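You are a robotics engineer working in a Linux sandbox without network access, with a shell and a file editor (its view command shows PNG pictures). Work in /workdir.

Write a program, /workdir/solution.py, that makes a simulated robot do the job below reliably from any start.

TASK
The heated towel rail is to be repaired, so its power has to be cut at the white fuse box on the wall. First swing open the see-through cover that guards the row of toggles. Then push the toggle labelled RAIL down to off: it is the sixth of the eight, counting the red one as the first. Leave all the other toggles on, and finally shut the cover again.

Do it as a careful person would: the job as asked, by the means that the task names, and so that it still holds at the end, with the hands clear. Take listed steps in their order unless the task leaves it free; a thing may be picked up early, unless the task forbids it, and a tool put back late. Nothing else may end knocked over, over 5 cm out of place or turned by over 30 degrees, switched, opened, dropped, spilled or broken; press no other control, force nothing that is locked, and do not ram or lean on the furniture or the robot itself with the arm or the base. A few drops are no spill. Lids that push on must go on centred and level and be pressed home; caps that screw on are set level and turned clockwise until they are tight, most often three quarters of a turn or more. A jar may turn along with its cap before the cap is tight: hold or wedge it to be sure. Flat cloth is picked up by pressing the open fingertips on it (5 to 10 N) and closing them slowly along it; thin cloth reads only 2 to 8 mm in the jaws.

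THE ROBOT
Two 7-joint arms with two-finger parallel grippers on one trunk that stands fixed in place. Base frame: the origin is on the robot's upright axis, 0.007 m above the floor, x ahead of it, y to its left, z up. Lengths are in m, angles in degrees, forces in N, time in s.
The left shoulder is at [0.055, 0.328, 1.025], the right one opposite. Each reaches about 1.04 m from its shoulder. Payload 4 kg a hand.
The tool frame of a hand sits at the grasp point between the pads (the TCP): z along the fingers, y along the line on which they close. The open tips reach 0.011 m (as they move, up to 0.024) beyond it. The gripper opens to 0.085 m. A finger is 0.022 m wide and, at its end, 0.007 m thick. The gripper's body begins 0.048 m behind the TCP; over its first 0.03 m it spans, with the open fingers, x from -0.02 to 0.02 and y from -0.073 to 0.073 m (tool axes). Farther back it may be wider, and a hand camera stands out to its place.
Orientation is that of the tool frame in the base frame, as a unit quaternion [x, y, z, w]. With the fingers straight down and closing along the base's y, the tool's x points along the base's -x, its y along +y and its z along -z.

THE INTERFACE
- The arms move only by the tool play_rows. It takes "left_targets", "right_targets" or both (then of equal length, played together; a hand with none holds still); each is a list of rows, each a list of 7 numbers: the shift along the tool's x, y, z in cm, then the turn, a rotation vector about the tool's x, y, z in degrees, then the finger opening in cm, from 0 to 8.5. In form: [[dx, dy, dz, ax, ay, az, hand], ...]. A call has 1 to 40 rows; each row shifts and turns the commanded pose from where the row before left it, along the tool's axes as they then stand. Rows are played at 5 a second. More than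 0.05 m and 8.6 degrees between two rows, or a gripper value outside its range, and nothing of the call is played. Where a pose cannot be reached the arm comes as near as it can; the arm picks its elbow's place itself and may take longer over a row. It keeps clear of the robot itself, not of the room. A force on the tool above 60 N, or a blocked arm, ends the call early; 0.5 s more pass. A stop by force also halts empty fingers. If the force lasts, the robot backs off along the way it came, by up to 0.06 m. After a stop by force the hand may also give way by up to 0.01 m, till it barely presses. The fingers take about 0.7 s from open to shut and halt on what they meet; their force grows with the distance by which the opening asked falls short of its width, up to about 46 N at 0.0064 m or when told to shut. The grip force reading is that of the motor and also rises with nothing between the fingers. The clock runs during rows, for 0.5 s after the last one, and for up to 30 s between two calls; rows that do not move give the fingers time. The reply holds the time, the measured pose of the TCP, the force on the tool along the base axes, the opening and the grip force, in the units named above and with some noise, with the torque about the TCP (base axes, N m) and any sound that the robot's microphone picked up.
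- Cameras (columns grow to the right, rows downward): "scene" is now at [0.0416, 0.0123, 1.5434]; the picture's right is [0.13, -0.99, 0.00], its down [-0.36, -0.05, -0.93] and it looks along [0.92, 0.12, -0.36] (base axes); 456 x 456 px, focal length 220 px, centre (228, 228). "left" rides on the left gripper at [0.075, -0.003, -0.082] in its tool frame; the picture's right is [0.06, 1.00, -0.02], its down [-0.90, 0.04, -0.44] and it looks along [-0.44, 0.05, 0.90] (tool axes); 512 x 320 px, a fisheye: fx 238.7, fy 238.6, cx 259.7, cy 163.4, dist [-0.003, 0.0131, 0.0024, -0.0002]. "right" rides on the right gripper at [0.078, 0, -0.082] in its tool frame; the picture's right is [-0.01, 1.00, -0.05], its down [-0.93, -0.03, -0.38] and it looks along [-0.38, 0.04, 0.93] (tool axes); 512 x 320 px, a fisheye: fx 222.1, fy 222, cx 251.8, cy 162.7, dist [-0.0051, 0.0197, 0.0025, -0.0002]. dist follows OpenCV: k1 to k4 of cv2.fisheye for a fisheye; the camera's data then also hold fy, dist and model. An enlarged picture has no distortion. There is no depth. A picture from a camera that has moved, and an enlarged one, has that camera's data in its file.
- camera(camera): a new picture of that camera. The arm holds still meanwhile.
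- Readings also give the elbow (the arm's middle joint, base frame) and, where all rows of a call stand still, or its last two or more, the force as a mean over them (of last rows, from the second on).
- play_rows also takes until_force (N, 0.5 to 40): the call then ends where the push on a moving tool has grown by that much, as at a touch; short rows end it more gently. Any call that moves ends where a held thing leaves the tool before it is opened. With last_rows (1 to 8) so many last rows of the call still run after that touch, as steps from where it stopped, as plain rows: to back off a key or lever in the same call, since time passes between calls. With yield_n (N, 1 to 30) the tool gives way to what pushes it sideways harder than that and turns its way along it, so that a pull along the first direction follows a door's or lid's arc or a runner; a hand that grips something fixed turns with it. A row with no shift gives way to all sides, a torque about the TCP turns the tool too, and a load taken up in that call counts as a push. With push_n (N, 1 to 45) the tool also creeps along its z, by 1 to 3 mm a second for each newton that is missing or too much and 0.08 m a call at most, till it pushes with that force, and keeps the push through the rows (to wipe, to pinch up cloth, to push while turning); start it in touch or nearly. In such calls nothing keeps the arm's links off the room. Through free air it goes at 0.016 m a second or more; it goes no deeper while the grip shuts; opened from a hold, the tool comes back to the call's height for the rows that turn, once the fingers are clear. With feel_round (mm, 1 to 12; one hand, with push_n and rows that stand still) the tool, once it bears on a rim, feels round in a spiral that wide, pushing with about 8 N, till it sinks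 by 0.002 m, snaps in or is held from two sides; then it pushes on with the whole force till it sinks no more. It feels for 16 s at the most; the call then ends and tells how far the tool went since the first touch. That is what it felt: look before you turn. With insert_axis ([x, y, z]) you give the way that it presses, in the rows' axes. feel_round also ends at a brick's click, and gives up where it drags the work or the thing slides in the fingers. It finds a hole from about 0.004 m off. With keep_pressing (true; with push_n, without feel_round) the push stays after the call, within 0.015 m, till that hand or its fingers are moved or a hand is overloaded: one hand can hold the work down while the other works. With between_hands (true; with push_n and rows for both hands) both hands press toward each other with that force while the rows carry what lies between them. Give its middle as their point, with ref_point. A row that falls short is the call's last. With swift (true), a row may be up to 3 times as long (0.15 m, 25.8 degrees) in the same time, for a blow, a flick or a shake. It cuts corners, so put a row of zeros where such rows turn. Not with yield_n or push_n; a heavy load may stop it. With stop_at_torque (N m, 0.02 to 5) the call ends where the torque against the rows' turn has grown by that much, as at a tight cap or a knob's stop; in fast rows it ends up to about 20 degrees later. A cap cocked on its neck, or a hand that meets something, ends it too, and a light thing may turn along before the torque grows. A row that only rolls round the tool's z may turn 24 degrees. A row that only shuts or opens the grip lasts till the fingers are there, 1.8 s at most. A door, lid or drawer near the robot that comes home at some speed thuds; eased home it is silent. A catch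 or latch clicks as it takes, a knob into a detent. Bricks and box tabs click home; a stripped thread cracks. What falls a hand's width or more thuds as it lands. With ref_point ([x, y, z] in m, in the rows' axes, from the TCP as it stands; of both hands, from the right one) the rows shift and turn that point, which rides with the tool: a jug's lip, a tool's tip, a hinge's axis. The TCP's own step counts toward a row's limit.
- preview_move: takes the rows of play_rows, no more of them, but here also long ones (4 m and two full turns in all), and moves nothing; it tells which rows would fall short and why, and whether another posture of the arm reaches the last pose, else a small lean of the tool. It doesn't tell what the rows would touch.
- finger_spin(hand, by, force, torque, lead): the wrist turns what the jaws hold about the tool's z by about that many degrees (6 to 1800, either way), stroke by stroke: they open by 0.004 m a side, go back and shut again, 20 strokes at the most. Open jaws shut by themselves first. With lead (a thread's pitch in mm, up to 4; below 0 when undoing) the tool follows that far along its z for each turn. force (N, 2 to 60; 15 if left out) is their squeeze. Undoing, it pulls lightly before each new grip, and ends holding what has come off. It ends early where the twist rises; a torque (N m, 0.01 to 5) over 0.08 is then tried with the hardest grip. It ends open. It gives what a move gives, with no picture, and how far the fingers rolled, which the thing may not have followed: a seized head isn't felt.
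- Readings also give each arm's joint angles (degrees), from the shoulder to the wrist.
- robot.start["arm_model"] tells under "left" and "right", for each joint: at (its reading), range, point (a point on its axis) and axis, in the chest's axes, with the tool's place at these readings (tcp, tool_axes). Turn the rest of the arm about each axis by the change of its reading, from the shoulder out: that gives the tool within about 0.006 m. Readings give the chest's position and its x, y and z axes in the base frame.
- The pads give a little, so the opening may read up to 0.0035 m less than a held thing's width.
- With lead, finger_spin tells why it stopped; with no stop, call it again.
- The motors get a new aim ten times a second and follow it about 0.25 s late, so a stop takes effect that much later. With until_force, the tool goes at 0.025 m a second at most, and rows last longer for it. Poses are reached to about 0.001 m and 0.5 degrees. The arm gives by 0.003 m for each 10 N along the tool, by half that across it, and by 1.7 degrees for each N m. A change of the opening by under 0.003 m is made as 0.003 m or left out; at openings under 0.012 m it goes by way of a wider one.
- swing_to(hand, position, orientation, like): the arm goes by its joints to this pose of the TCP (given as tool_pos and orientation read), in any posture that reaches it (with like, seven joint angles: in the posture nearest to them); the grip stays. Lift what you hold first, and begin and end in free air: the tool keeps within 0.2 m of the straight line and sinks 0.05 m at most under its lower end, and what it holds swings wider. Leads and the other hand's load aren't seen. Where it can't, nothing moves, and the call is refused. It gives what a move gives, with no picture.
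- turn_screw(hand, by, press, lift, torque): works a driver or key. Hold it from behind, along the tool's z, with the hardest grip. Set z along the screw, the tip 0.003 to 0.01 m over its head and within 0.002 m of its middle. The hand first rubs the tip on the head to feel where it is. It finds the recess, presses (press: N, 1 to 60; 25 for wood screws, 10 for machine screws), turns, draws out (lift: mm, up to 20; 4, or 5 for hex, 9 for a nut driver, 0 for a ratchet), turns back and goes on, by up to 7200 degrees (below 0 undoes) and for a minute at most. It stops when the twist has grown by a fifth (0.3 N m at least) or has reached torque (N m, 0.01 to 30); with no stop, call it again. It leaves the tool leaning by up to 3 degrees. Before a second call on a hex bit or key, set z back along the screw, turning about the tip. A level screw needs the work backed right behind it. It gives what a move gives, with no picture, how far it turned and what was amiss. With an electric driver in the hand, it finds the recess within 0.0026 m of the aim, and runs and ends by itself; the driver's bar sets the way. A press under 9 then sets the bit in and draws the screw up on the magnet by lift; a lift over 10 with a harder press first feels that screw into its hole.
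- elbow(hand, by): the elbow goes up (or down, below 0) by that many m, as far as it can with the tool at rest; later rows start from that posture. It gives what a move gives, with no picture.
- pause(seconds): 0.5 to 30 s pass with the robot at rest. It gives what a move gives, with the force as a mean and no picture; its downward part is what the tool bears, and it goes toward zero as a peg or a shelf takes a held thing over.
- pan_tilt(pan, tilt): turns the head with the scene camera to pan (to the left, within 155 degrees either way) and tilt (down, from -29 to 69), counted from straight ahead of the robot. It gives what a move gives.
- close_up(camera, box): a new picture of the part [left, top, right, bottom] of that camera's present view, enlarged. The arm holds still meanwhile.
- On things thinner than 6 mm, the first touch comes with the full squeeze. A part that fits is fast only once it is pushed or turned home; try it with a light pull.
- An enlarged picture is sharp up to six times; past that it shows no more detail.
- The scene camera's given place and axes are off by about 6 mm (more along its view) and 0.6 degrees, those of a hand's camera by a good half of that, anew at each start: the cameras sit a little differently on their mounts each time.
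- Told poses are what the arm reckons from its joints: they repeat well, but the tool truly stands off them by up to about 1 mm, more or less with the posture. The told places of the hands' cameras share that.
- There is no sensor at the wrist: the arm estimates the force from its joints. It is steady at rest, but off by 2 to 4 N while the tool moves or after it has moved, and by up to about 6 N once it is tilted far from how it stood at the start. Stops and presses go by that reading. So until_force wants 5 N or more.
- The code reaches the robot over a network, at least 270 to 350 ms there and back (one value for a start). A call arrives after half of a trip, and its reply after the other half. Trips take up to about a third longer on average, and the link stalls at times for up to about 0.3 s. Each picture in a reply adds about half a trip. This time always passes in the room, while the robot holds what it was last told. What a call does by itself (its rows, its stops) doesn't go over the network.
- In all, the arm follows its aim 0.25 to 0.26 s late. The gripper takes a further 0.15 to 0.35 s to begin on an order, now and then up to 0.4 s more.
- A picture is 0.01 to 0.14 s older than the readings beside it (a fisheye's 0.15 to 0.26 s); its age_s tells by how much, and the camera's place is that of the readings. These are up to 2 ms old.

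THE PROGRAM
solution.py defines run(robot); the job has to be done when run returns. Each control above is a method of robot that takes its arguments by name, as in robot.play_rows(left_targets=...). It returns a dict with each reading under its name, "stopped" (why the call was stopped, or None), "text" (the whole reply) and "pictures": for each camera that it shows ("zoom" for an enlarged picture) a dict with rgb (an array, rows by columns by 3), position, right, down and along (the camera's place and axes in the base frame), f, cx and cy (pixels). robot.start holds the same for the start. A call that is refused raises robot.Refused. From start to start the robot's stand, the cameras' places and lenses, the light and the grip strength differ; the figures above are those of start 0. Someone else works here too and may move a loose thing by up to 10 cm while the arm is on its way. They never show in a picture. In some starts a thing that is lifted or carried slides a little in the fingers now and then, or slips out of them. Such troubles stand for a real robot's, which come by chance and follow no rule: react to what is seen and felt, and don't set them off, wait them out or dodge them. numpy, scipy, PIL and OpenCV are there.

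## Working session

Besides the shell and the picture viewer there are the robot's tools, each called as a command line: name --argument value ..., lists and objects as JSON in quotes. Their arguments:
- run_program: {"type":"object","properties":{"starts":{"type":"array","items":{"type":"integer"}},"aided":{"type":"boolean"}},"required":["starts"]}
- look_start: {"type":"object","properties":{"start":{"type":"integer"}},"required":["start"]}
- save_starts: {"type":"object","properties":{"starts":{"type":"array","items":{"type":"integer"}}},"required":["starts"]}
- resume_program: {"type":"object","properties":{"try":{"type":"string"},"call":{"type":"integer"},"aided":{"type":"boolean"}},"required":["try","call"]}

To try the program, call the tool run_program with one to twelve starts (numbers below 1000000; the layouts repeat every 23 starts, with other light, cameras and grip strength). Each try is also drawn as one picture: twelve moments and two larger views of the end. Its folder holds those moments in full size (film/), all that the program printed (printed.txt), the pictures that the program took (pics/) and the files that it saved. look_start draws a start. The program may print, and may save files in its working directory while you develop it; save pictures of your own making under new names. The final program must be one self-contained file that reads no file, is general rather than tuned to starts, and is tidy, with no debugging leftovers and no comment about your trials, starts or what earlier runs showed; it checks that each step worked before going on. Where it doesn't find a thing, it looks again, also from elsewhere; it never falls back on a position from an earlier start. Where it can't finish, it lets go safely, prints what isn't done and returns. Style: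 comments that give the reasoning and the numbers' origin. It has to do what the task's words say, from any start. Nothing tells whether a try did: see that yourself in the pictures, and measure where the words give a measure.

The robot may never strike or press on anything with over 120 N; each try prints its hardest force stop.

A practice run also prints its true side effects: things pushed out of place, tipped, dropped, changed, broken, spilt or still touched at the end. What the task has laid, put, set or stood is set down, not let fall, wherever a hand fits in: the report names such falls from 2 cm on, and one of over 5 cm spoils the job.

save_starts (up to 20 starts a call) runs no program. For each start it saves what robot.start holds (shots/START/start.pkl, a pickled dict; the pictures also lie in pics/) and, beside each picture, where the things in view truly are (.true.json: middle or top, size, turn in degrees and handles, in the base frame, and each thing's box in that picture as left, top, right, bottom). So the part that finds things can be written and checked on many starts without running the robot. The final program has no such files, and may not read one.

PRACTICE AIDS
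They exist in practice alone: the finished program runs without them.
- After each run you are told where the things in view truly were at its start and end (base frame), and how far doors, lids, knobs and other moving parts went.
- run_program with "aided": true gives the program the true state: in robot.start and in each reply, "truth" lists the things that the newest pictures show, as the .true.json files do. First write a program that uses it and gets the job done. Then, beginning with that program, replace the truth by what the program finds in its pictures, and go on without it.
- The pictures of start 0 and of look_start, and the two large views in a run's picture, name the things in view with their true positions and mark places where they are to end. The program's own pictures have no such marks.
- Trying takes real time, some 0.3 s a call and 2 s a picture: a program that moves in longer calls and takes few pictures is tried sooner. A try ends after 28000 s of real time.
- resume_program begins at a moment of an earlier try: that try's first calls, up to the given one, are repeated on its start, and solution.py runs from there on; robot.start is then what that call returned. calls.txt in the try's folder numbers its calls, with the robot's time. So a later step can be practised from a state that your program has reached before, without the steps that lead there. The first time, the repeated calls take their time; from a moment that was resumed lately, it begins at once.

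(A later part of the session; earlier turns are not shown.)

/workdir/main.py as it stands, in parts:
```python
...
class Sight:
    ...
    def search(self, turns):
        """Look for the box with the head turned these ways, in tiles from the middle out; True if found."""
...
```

```bash
cd /workdir && cp main.py solution.py; cat > bd.py <<'E'
import sys,glob,re
for f in sorted(glob.glob('runs/%s*/log.txt'%sys.argv[1])):
    L=open(f).read().split('\n'); print(f)
    for i,l in enumerate(L):
        if l.startswith('BEAR'):
            k=i-1
            while re.match(r' +[lr] 1  t',L[k]): k-=1
            for x in L[k:i+3]:
                m=re.search(r'(\[.*?\]) F (\[.*?\]) w (\S+)',x)
                print('  ',re.sub(r'\.0\b|,','',m[1]+m[2])+' '+m[3]+' '+' '.join(x.split('] ')[-1].split()[1:6]) if m else x)
        if l.startswith(('PUSH','TOGGLE')): print(l)
E
python3 bd.py 038
```

```text
runs/038_start1007/log.txt
   [281.4 7.1 -11.1][0 3 -1] 0.026 0.0132
   [280 6.5 -14.6][1 2 -1] 0.026 0.0132
   [280 6.5 -19.1][1 2 0] 0.026 0.0132
   [280.6 6.8 -21.6][2 2 4] 0.026 0.0131
   [280.6 6.7 -21.8][2 1 7] 0.0264 0.0131
   [280.6 6.7 -22.1][2 -3 10] 0.0264 0.0131
   [280.6 6.4 -22.3][2 -6 14] 0.0268 0.0131
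   [280.6 6.4 -22.6][2 -9 18] 0.0268 0.0131
   [280.6 6.2 -22.9][1 -9 22] 0.0273 0.013
   [280.8 6.5 -22.9][1 -8 24] 0.0273 0.013
   [280.8 6.4 -23.1][1 -6 26] 0.0273 0.013
   [280.6 6.4 -23.4][1 -8 29] 0.0275 0.0129
   [280.3 4.8 -22.8][2 2 3] 0.026 0.0126 stopped in row 1
   BEAR False left 11.3 corner [293.2, -21.5, -21.1] aim-pose None
   [282 7.4 -15.3][1 2 -1] 0.026 0.0126
   PUSH left 0.002 False heading 2 pitch -0.2
PUSH left 0.002 False heading 2 pitch -0.2
TOGGLE 0.76 0.68 1.11 1.09 0.99 1.02 0.92 0.62
   [281.7 3.9 -10.3][1 2 -1] 0.026 0.0126
   [282.4 4.5 -15.2][1 1 -0] 0.026 0.0126
   [281.9 4 -19.6][-0 2 1] 0.026 0.0126
   [282 4.9 -22.5][1 2 1] 0.026 0.0126
   [282 5 -23][1 -1 6] 0.026 0.0126
   [281.9 4.9 -23.4][-0 -2 9] 0.0264 0.0126
   [281.9 4.9 -23.7][-1 -5 12] 0.0264 0.0125
   [282 4.7 -24][-0 -5 14] 0.0268 0.0125
   [281.9 4.7 -24.2][-0 -7 18] 0.0268 0.0125
   [281.9 4.5 -24.5][-0 -6 20] 0.0273 0.0125
   [281.8 4.8 -24.9][-1 -9 24] 0.0273 0.0124
   [281.8 4.7 -25.1][-0 -7 26] 0.0275 0.0124
   [281.7 4.6 -25.4][-1 -9 30] 0.0275 0.0124
   [281.4 3.4 -24.2][2 2 2] 0.026 0.0123 stopped in row 1
   BEAR False left 10.1 corner [294.6, -22.8, -22.4] aim-pose None
   [281.1 5.6 -18][0 1 -1] 0.026 0.0123
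   PUSH left 0.0005 False heading 2 pitch -0.1
PUSH left 0.0005 False heading 2 pitch -0.1
TOGGLE 0.73 0.68 1.10 1.08 1.00 1.02 0.91 0.67
   [280.5 2.9 -11.7][0 3 -1] 0.026 0.0123
   [280.9 2.9 -14.9][0 2 0] 0.026 0.0123
   [281.2 3.2 -19.3][2 2 -0] 0.026 0.0123
   [281.5 2.6 -23.1][-0 2 2] 0.026 0.0123
   [281.4 3.1 -23.5][-1 0 5] 0.026 0.0123
   [281.3 4.1 -23.6][-1 -2 8] 0.0264 0.0123
   [281.3 4.1 -23.9][-1 -4 11] 0.0264 0.0123
   [281.4 3.9 -24.1][-1 -5 13] 0.0268 0.0122
   [281.5 3.6 -24.5][-1 -4 15] 0.0268 0.0122
   [281.5 3.5 -24.9][-1 -6 19] 0.0273 0.0122
   [281.4 3.2 -25.1][-1 -9 23] 0.0273 0.0122
   [281.4 3.2 -25.3][-1 -7 24] 0.0275 0.0121
   [281.4 3.2 -25.6][-1 -6 27] 0.0275 0.0121
   [281 2.3 -24.5][2 3 0] 0.026 0.012 stopped in row 1
   BEAR False left 9.7 corner [294.2, -23.9, -22.8] aim-pose None
   [280.7 3.1 -18.7][0 1 -0] 0.026 0.012
   PUSH left -0.001 False heading 2 pitch -0.3
PUSH left -0.001 False heading 2 pitch -0.3
TOGGLE 0.74 0.67 1.11 1.08 0.99 1.02 0.88 0.66
runs/038_start2008/log.txt
   [289.9 5.5 -10.9][2 5 -4] 0.0256 0.0144
   [289.4 6.4 -13.4][0 3 -3] 0.0256 0.0144
   [289.8 6 -18.3][0 4 -2] 0.0256 0.0143
   [289.6 6 -19][-2 3 2] 0.026 0.0143
   [289.6 5.8 -19.5][-3 1 6] 0.0268 0.0143
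   [289.9 5.7 -20][-7 -1 10] 0.0272 0.0143
   [289.9 5.7 -20.3][-6 -1 12] 0.0276 0.0143
   [289.6 5.4 -20.5][-8 -3 16] 0.028 0.0143
   [289.6 5.3 -20.9][-9 -3 19] 0.0284 0.0142
   [289.6 5.3 -21.4][-8 -3 21] 0.0288 0.0142
   [289.6 5.3 -21.8][-9 -3 24] 0.0292 0.0142
   [289.3 5.3 -22.2][-9 -3 27] 0.0296 0.0141
   [289.2 5.2 -22.4][-8 -3 29] 0.03 0.0141
   [289.3 4.9 -23.1][-1 4 -1] 0.0264 0.0113 stopped in row 1
   BEAR False left 11.1 corner [282.9, -19.1, -21.5] aim-pose None
   [289.9 4.8 -17.3][1 5 -4] 0.0256 0.0113
   PUSH right 0.002 False heading 35 pitch -0.6
PUSH right 0.002 False heading 35 pitch -0.6
TOGGLE 0.71 0.59 1.07 1.01 1.00 0.79 1.04 0.95
   [290 4.2 -10.2][1 5 -4] 0.0256 0.0113
   [289.7 4.6 -13.9][0 6 -5] 0.0256 0.0113
   [289.9 4.2 -17.6][2 5 -4] 0.026 0.0113
   [289.7 4.1 -21.6][1 4 -3] 0.026 0.0113
   [289.7 4.2 -22.1][-2 3 1] 0.0264 0.0113
   [289.9 4.2 -22.6][-5 1 5] 0.0268 0.0113
   [289.8 4.3 -22.9][-5 0 7] 0.0272 0.0113
   [289.4 4 -23.3][-7 -1 11] 0.0276 0.0113
   [289.4 3.9 -23.7][-8 -1 15] 0.028 0.0113
   [289.5 3.8 -24.1][-10 -2 18] 0.0288 0.0112
   [289.5 3.6 -24.6][-9 -3 22] 0.0292 0.0112
   [289.6 3.7 -24.8][-8 -3 24] 0.0296 0.0111
   [289.5 3.6 -25.2][-9 -2 28] 0.03 0.0111
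   [289 3.4 -26.1][-11 -4 32] 0.0304 0.0106
   [289 3.3 -26.6][-1 5 -2] 0.0264 0.0077 stopped in row 1
   BEAR False left 7.5 corner [282.8, -20.7, -25.1] aim-pose None
   [289.6 3.8 -22][0 5 -6] 0.026 0.0077
   PUSH right 0.0005 False heading 35 pitch -0.3
PUSH right 0.0005 False heading 35 pitch -0.3
TOGGLE 0.71 0.59 1.07 1.01 1.00 0.01 1.04 0.95
   [289.4 2.3 -10.8][1 5 -4] 0.026 0.0077
   [289.2 2.7 -15.5][-0 5 -5] 0.026 0.0077
   [289.4 2.7 -18.8][1 5 -5] 0.026 0.0077
   [289.7 3 -22.5][3 7 -5] 0.026 0.0077
   [289.6 2.6 -25.5][1 5 -3] 0.0264 0.0077
   [289.6 2.3 -26.1][-2 4 2] 0.0268 0.0077
   BEAR True left 7.1 corner [283.1, -21.6, -25.6] aim-pose [0.0, 0.6, -4.3]
   [288.8 2.5 -20][1 6 -4] 0.026 0.0077
   PUSH right -0.001 True heading 36 pitch -0.1
PUSH right -0.001 True heading 36 pitch -0.1
TOGGLE 0.71 0.60 1.07 1.01 1.00 0.00 1.04 0.95
runs/038_start2058/log.txt
   [288.6 4.9 -11.5][-0 1 1] 0.0259 0.0148
   [288 5.2 -16.2][-0 1 2] 0.0259 0.0148
   [288 4.5 -19.7][0 2 2] 0.0259 0.0147
   [288 4.5 -20.2][-4 -2 7] 0.0265 0.0147
   [288 4.4 -20.7][-6 -5 12] 0.0268 0.0147
   [288 4.3 -21][-7 -8 17] 0.0272 0.0147
   [287.9 4.3 -21.3][-9 -9 19] 0.0275 0.0147
   [288 3.8 -21.6][-11 -10 23] 0.0281 0.0147
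   [287.9 3.7 -21.8][-11 -10 24] 0.0284 0.0146
   [287.6 4.2 -22.2][-10 -10 27] 0.0288 0.0146
   [287.6 4.1 -22.6][-12 -12 30] 0.0292 0.0145
   [287.8 3.6 -23][-12 -12 33] 0.0292 0.0145
   [287.4 3.7 -21.3][-1 1 5] 0.0265 0.0143 stopped in row 1
   BEAR False left 13.5 corner [284.7, -18.9, -18.8] aim-pose None
   [288.9 5.6 -16.1][0 0 2] 0.0256 0.0143
   PUSH right 0.002 False heading 32 pitch 0.6
PUSH right 0.002 False heading 32 pitch 0.6
TOGGLE 0.74 0.57 1.12 0.97 0.89 0.74 0.51 0.22
   [288.8 3.7 -10.9][-1 1 1] 0.0256 0.0143
   [289.1 4.1 -14.4][-1 2 1] 0.0256 0.0143
   [288.2 4.3 -18.4][-2 1 1] 0.0256 0.0143
   [288.5 3.9 -20.6][-3 0 5] 0.0259 0.0143
   [288.5 3.8 -21][-5 -3 9] 0.0265 0.0143
   [288.3 3.7 -21.4][-8 -7 14] 0.0272 0.0142
   [288.3 3.6 -21.7][-10 -10 17] 0.0272 0.0142
   [288.3 3.5 -21.9][-11 -11 21] 0.0275 0.0142
   [288.3 3.4 -22.2][-8 -9 24] 0.0281 0.0142
   [288.2 3.6 -22.6][-11 -12 27] 0.0284 0.0141
   [288.2 3.5 -22.9][-10 -10 29] 0.0288 0.0141
   [288.1 3.2 -23.2][-11 -10 31] 0.0292 0.014
   [288 3.4 -23.8][-12 -12 35] 0.0295 0.0137
   [288.1 3.4 -23.6][-2 1 5] 0.0259 0.0118 stopped in row 1
   BEAR False left 10.8 corner [284.8, -19.2, -21.1] aim-pose None
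   [289.2 3.9 -17.7][-1 0 0] 0.0256 0.0117
   PUSH right 0.0005 False heading 33 pitch 0.9
PUSH right 0.0005 False heading 33 pitch 0.9
TOGGLE 0.75 0.57 1.10 0.97 0.90 0.44 0.49 0.23
   [289.1 2.4 -11.6][-1 2 2] 0.0256 0.0117
   [288.5 2.3 -15.8][-1 1 3] 0.0256 0.0117
   [289.2 2.6 -18.6][-1 0 1] 0.0256 0.0117
   [289.5 2.5 -22.5][-1 -1 2] 0.0256 0.0117
   [289.5 2.5 -23][-3 -3 7] 0.0259 0.0117
   [289.3 2.4 -23.4][-6 -6 11] 0.0268 0.0117
   [289.3 2.2 -23.6][-7 -6 16] 0.0272 0.0117
   [289.2 2 -24][-9 -9 21] 0.0275 0.0117
   [289.1 1.9 -24.3][-10 -10 23] 0.0275 0.0116
   [289.2 2 -24.7][-11 -11 27] 0.0284 0.0116
   [289.1 1.9 -25][-10 -11 30] 0.0284 0.0116
   [289.1 1.7 -25.3][-9 -9 31] 0.0288 0.0115
   [289 1.5 -25.5][-9 -11 35] 0.0292 0.0115
   [288.9 1.9 -26.9][-9 -10 36] 0.0292 0.0102
   [288.6 1.4 -27.3][-2 1 5] 0.0259 0.0075 stopped in row 1
   BEAR False left 6.9 corner [285.4, -21.1, -24.7] aim-pose None
   [289.2 2.1 -21.7][-2 0 0] 0.0265 0.0075
   PUSH right -0.001 False heading 33 pitch 0.4
PUSH right -0.001 False heading 33 pitch 0.4
TOGGLE 0.73 0.57 1.12 0.96 0.88 -0.13 0.49 0.23
runs/038_start33/log.txt
   [283.7 7.1 -11.3][-2 3 1] 0.0264 0.0136
   [283.8 7.3 -15][-3 1 2] 0.0264 0.0136
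   [284.2 7 -18.5][-2 1 3] 0.0264 0.0135
   [284.3 6.9 -19.3][-3 -2 7] 0.0272 0.0135
   [284.4 6.9 -19.5][-3 -2 9] 0.0276 0.0134
   [284.4 6.9 -19.8][-5 -5 13] 0.0279 0.0134
   [284.4 6.8 -20.3][-5 -9 18] 0.0283 0.0134
   [284.4 6.6 -20.6][-5 -8 20] 0.0289 0.0134
   [284.4 6.6 -20.9][-5 -7 21] 0.0293 0.0133
   [284.3 6.5 -21.5][-7 -10 26] 0.0296 0.0133
   [284.2 6.4 -21.8][-6 -8 28] 0.03 0.0132
   [284.4 6.4 -23][-5 -8 28] 0.0304 0.012
   [283.9 5.9 -23.8][-3 0 4] 0.0268 0.0092 stopped in row 1
   BEAR False left 10.7 corner [289.5, -20.8, -23.2] aim-pose None
   [283.8 7.8 -18.8][-2 2 2] 0.0264 0.0092
   PUSH left 0.002 False heading 13 pitch -0.3
PUSH left 0.002 False heading 13 pitch -0.3
TOGGLE 0.73 0.66 1.08 1.06 1.09 0.62 1.11 1.15
   [284 5.3 -11][-2 -1 1] 0.0264 0.0092
   [283.7 5.9 -13.9][-3 0 2] 0.0264 0.0092
   [284 5.6 -18.2][-3 2 2] 0.0264 0.0092
   [284.1 5.5 -22.8][-3 2 2] 0.0264 0.0092
   [284.2 5.8 -23.2][-4 -0 6] 0.0268 0.0092
   [284.3 5.8 -23.6][-4 -1 9] 0.0272 0.0091
   [284.6 6.3 -24][-5 -4 12] 0.0279 0.0091
   [284.6 6.2 -24.7][-6 -8 16] 0.0283 0.0091
   [284.6 6.1 -25][-5 -8 18] 0.0289 0.0091
   [284.3 6.1 -25.2][-7 -12 22] 0.0293 0.009
   [284.4 6.1 -25.6][-6 -10 25] 0.0296 0.009
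   [284.5 5.8 -25.8][-8 -13 28] 0.03 0.0089
   [284.9 5.7 -27.4][-7 -12 29] 0.0304 0.0079
   [284.5 6 -26.6][-1 1 4] 0.0268 0.0065 stopped in row 1
   BEAR False left 7.9 corner [290.2, -20.7, -26.1] aim-pose None
   [283.5 4.8 -21.4][-4 2 3] 0.0264 0.0065
   PUSH left 0.0005 False heading 13 pitch -0.1
PUSH left 0.0005 False heading 13 pitch -0.1
TOGGLE 0.73 0.64 1.06 1.02 1.09 -0.15 1.12 1.16
   [282.9 4.2 -10.1][-3 1 1] 0.0264 0.0065
   [282.9 4.4 -13.9][-2 1 0] 0.0264 0.0065
   [283.3 4.2 -18][-3 0 0] 0.0264 0.0065
   [282.8 2.9 -22.5][-4 0 3] 0.0264 0.0065
   [283.1 3.8 -25.9][-1 -1 5] 0.0268 0.0065
   [283.1 3.8 -26.3][-4 -5 9] 0.0272 0.0065
   [283 3.8 -26.6][-4 -3 11] 0.0276 0.0065
   [283 3.6 -27.1][-6 -7 15] 0.0283 0.0065
   [283.1 3.3 -27.5][-7 -10 19] 0.0289 0.0064
   [283 3.2 -27.9][-6 -10 22] 0.0293 0.0064
   [283.2 3 -28.4][-8 -12 26] 0.0296 0.0064
   [283.1 2.9 -28.6][-8 -11 28] 0.03 0.0063
   [283 2.8 -28.9][-9 -13 32] 0.03 0.0063
   [283 3 -30.8][-7 -9 31] 0.0304 0.0046
   [283 3.4 -31.3][-2 -1 6] 0.0272 0.0024 stopped in row 1
   BEAR False left 3.5 corner [288.6, -23.4, -30.9] aim-pose None
   [284 3.3 -22.8][-3 1 1] 0.0264 0.0024
   PUSH left -0.001 False heading 13 pitch 0.0
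PUSH left -0.001 False heading 13 pitch 0.0
TOGGLE 0.70 0.67 1.05 1.03 1.06 -0.99 1.11 1.14
runs/038_start35/log.txt
   [283.9 4.3 -11.4][1 1 1] 0.0264 0.0148
   [284 4.4 -14.8][-0 0 3] 0.0264 0.0148
   [283.9 4.4 -18.2][-0 0 3] 0.0264 0.0148
   [284 5 -19.2][-1 -2 7] 0.0267 0.0148
   [284.1 4.9 -19.4][-1 -4 10] 0.0267 0.0147
   [284.3 5.1 -19.6][-2 -7 13] 0.0273 0.0147
   [284.3 5.1 -21.2][-3 -9 16] 0.0273 0.0135
   [284.6 5.1 -23.6][-3 -7 16] 0.0273 0.0108
   [284.3 5.1 -25.7][-2 -5 16] 0.0273 0.0087
   [284.4 5.1 -29.4][-2 -5 16] 0.0273 0.0048
   [284.4 5 -32.3][-2 -6 15] 0.0273 0.0015
   [284.4 5.1 -34.1][-1 -7 17] 0.0273 -0.0
   [284.4 5 -34.4][-2 -10 22] 0.0276 -0.0
   BEAR True left -0.3 corner [288.4, -18.8, -33.3] aim-pose [-1.3, -3.3, -23.5]
   [283.9 4.4 -25.6][1 0 -1] 0.0264 -0.0
   PUSH left 0.002 True heading 13 pitch 1.1
PUSH left 0.002 True heading 13 pitch 1.1
TOGGLE 0.80 0.62 1.07 1.04 1.07 -1.12 1.08 1.08
```

```bash
cd /workdir && wc -l main.py main_v5.py dev.py && diff main_v5.py main.py; grep -h 'stopped in row 1' runs/038*/log.txt | head -5
```

```text
  1086 main.py
  1063 main_v5.py
    64 dev.py
  2213 total
596a597,600
>     @property
>     def force(self):
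>         return np.array(self.reading[f"{self.hand}_force"])
> 
736a741,763
>     def bear_down(self, floor, within):
>         """Press the upper pad down, no harder than it takes; True if it came to a stop at that height.
> 
>         Under this load the outstretched arm also drags sideways, nearly as hard as it presses, and
>         until_force would count that too. So it goes in steps, each of which eases the drag off.
>         """
>         unloaded, height = self.force, np.inf
>         aim, orientation = self.aim or self.pose
>         for _ in range(30):
>             before, height = height, self.place_of(PAD_CORNER)[2] + self.width / 2 - floor
>             if abs(height) < within and before - height < 0.0015:       # of a step, the finger gives 1 mm
>                 return True
>             load = self.force - unloaded
>             # A switch may need 36 N and the reading may be off by 6; at 60 N the robot would stop itself.
>             if height < -within or load[2] > 46.0:
>                 break
>             drag = load - load[2] * UP
>             # Lengthwise the arm gives about 0.2 mm a newton; the first 3 N may be the reading's error.
>             aim = aim - 0.004 * UP + 0.0001 * unit(drag) * max(np.linalg.norm(drag) - 3.0, 0.0)
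>             if not self.follow([(aim, orientation)], loaded=True):
>                 break
>         return False
> 
1009,1019c1036,1042
<         # The height midway between the tips when the upper pad lies on a toggle that is off.
<         lowest = self.box.point((0.0, 0.0, OFF_Z + TOGGLE_HALF_HEIGHT))[2] - arm.width / 2
<         for force in (18, 29, 40):      # no harder than it needs; a switch may need 36 N
<             stopped = arm.push(-UP, force, arm.place_of(PAD_CORNER)[2] - lowest, step=0.003)
<             left = arm.place_of(PAD_CORNER)[2] - lowest
<             if left < 0.001 or not stopped:
<                 break
<         # Draw out level with the toggle as it now stands, so that the lower finger can't lift it.
<         drop = (arm.pose[0][2] + 0.004 - position[2]) * UP
<         arm.way_back = [(place + drop, facing) for place, _ in way[::-1]]
<         return stopped and abs(left) < 0.004
---
>         top_when_off = self.box.point((0.0, 0.0, OFF_Z + TOGGLE_HALF_HEIGHT))[2]
>         felt_off = arm.bear_down(top_when_off, (ON_Z - OFF_Z) / 2 * self.box.mm)
>         # Rise till the toggle is midway between the fingers, and draw out level: the lower one mustn't lift it.
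>         drop = (arm.pose[0][2] + TOGGLE_JAWS / 2 - TOGGLE_HALF_HEIGHT * self.box.mm - position[2]) * UP
>         arm.way_back = [(place + drop, facing) for place, _ in way[1::-1]]
>         arm.follow([(position + drop, facing)], step=0.006, loaded=True)
>         return felt_off
   l 1  t 171.3 [280.3, 4.8, -22.8] F [2.0, 2.0, 3.0] w 0.026 q [21, 48, -48, 51, -48, -15, -7] el [211, 651, -47] 95.7 0.0126 stopped in row 1 (left hand): the arm was blocked (hand on something outside); the commanded pose is now the m
   l 1  t 232.0 [281.4, 3.4, -24.2] F [2.0, 2.0, 2.0] w 0.026 q [53, 43, 35, 53, -130, 17, 15] el [390, 644, -30] 95.7 0.0123 stopped in row 1 (left hand): the arm was blocked (hand on something outside); the commanded pose is now the m
   l 1  t 286.4 [281.0, 2.3, -24.5] F [2.0, 3.0, 0.0] w 0.026 q [52, 43, 34, 53, -129, 16, 15] el [386, 644, -28] 95.7 0.012 stopped in row 1 (left hand): the arm was blocked (hand on something outside); the commanded pose is now the m
   r 1  t 214.2 [289.3, 4.9, -23.1] F [-1.0, 4.0, -1.0] w 0.0264 q [33, 34, 27, 48, 60, 24, 17] el [727, 396, -92] 95.2 0.0113 stopped in row 1 (right hand): the arm was blocked (hand on something outside); the commanded pose is now the 
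   r 1  t 261.4 [289.0, 3.3, -26.6] F [-1.0, 5.0, -2.0] w 0.0264 q [33, 34, 27, 48, 60, 24, 16] el [725, 396, -93] 95.2 0.0077 stopped in row 1 (right hand): the arm was blocked (hand on something outside); the commanded pose is now the 
```

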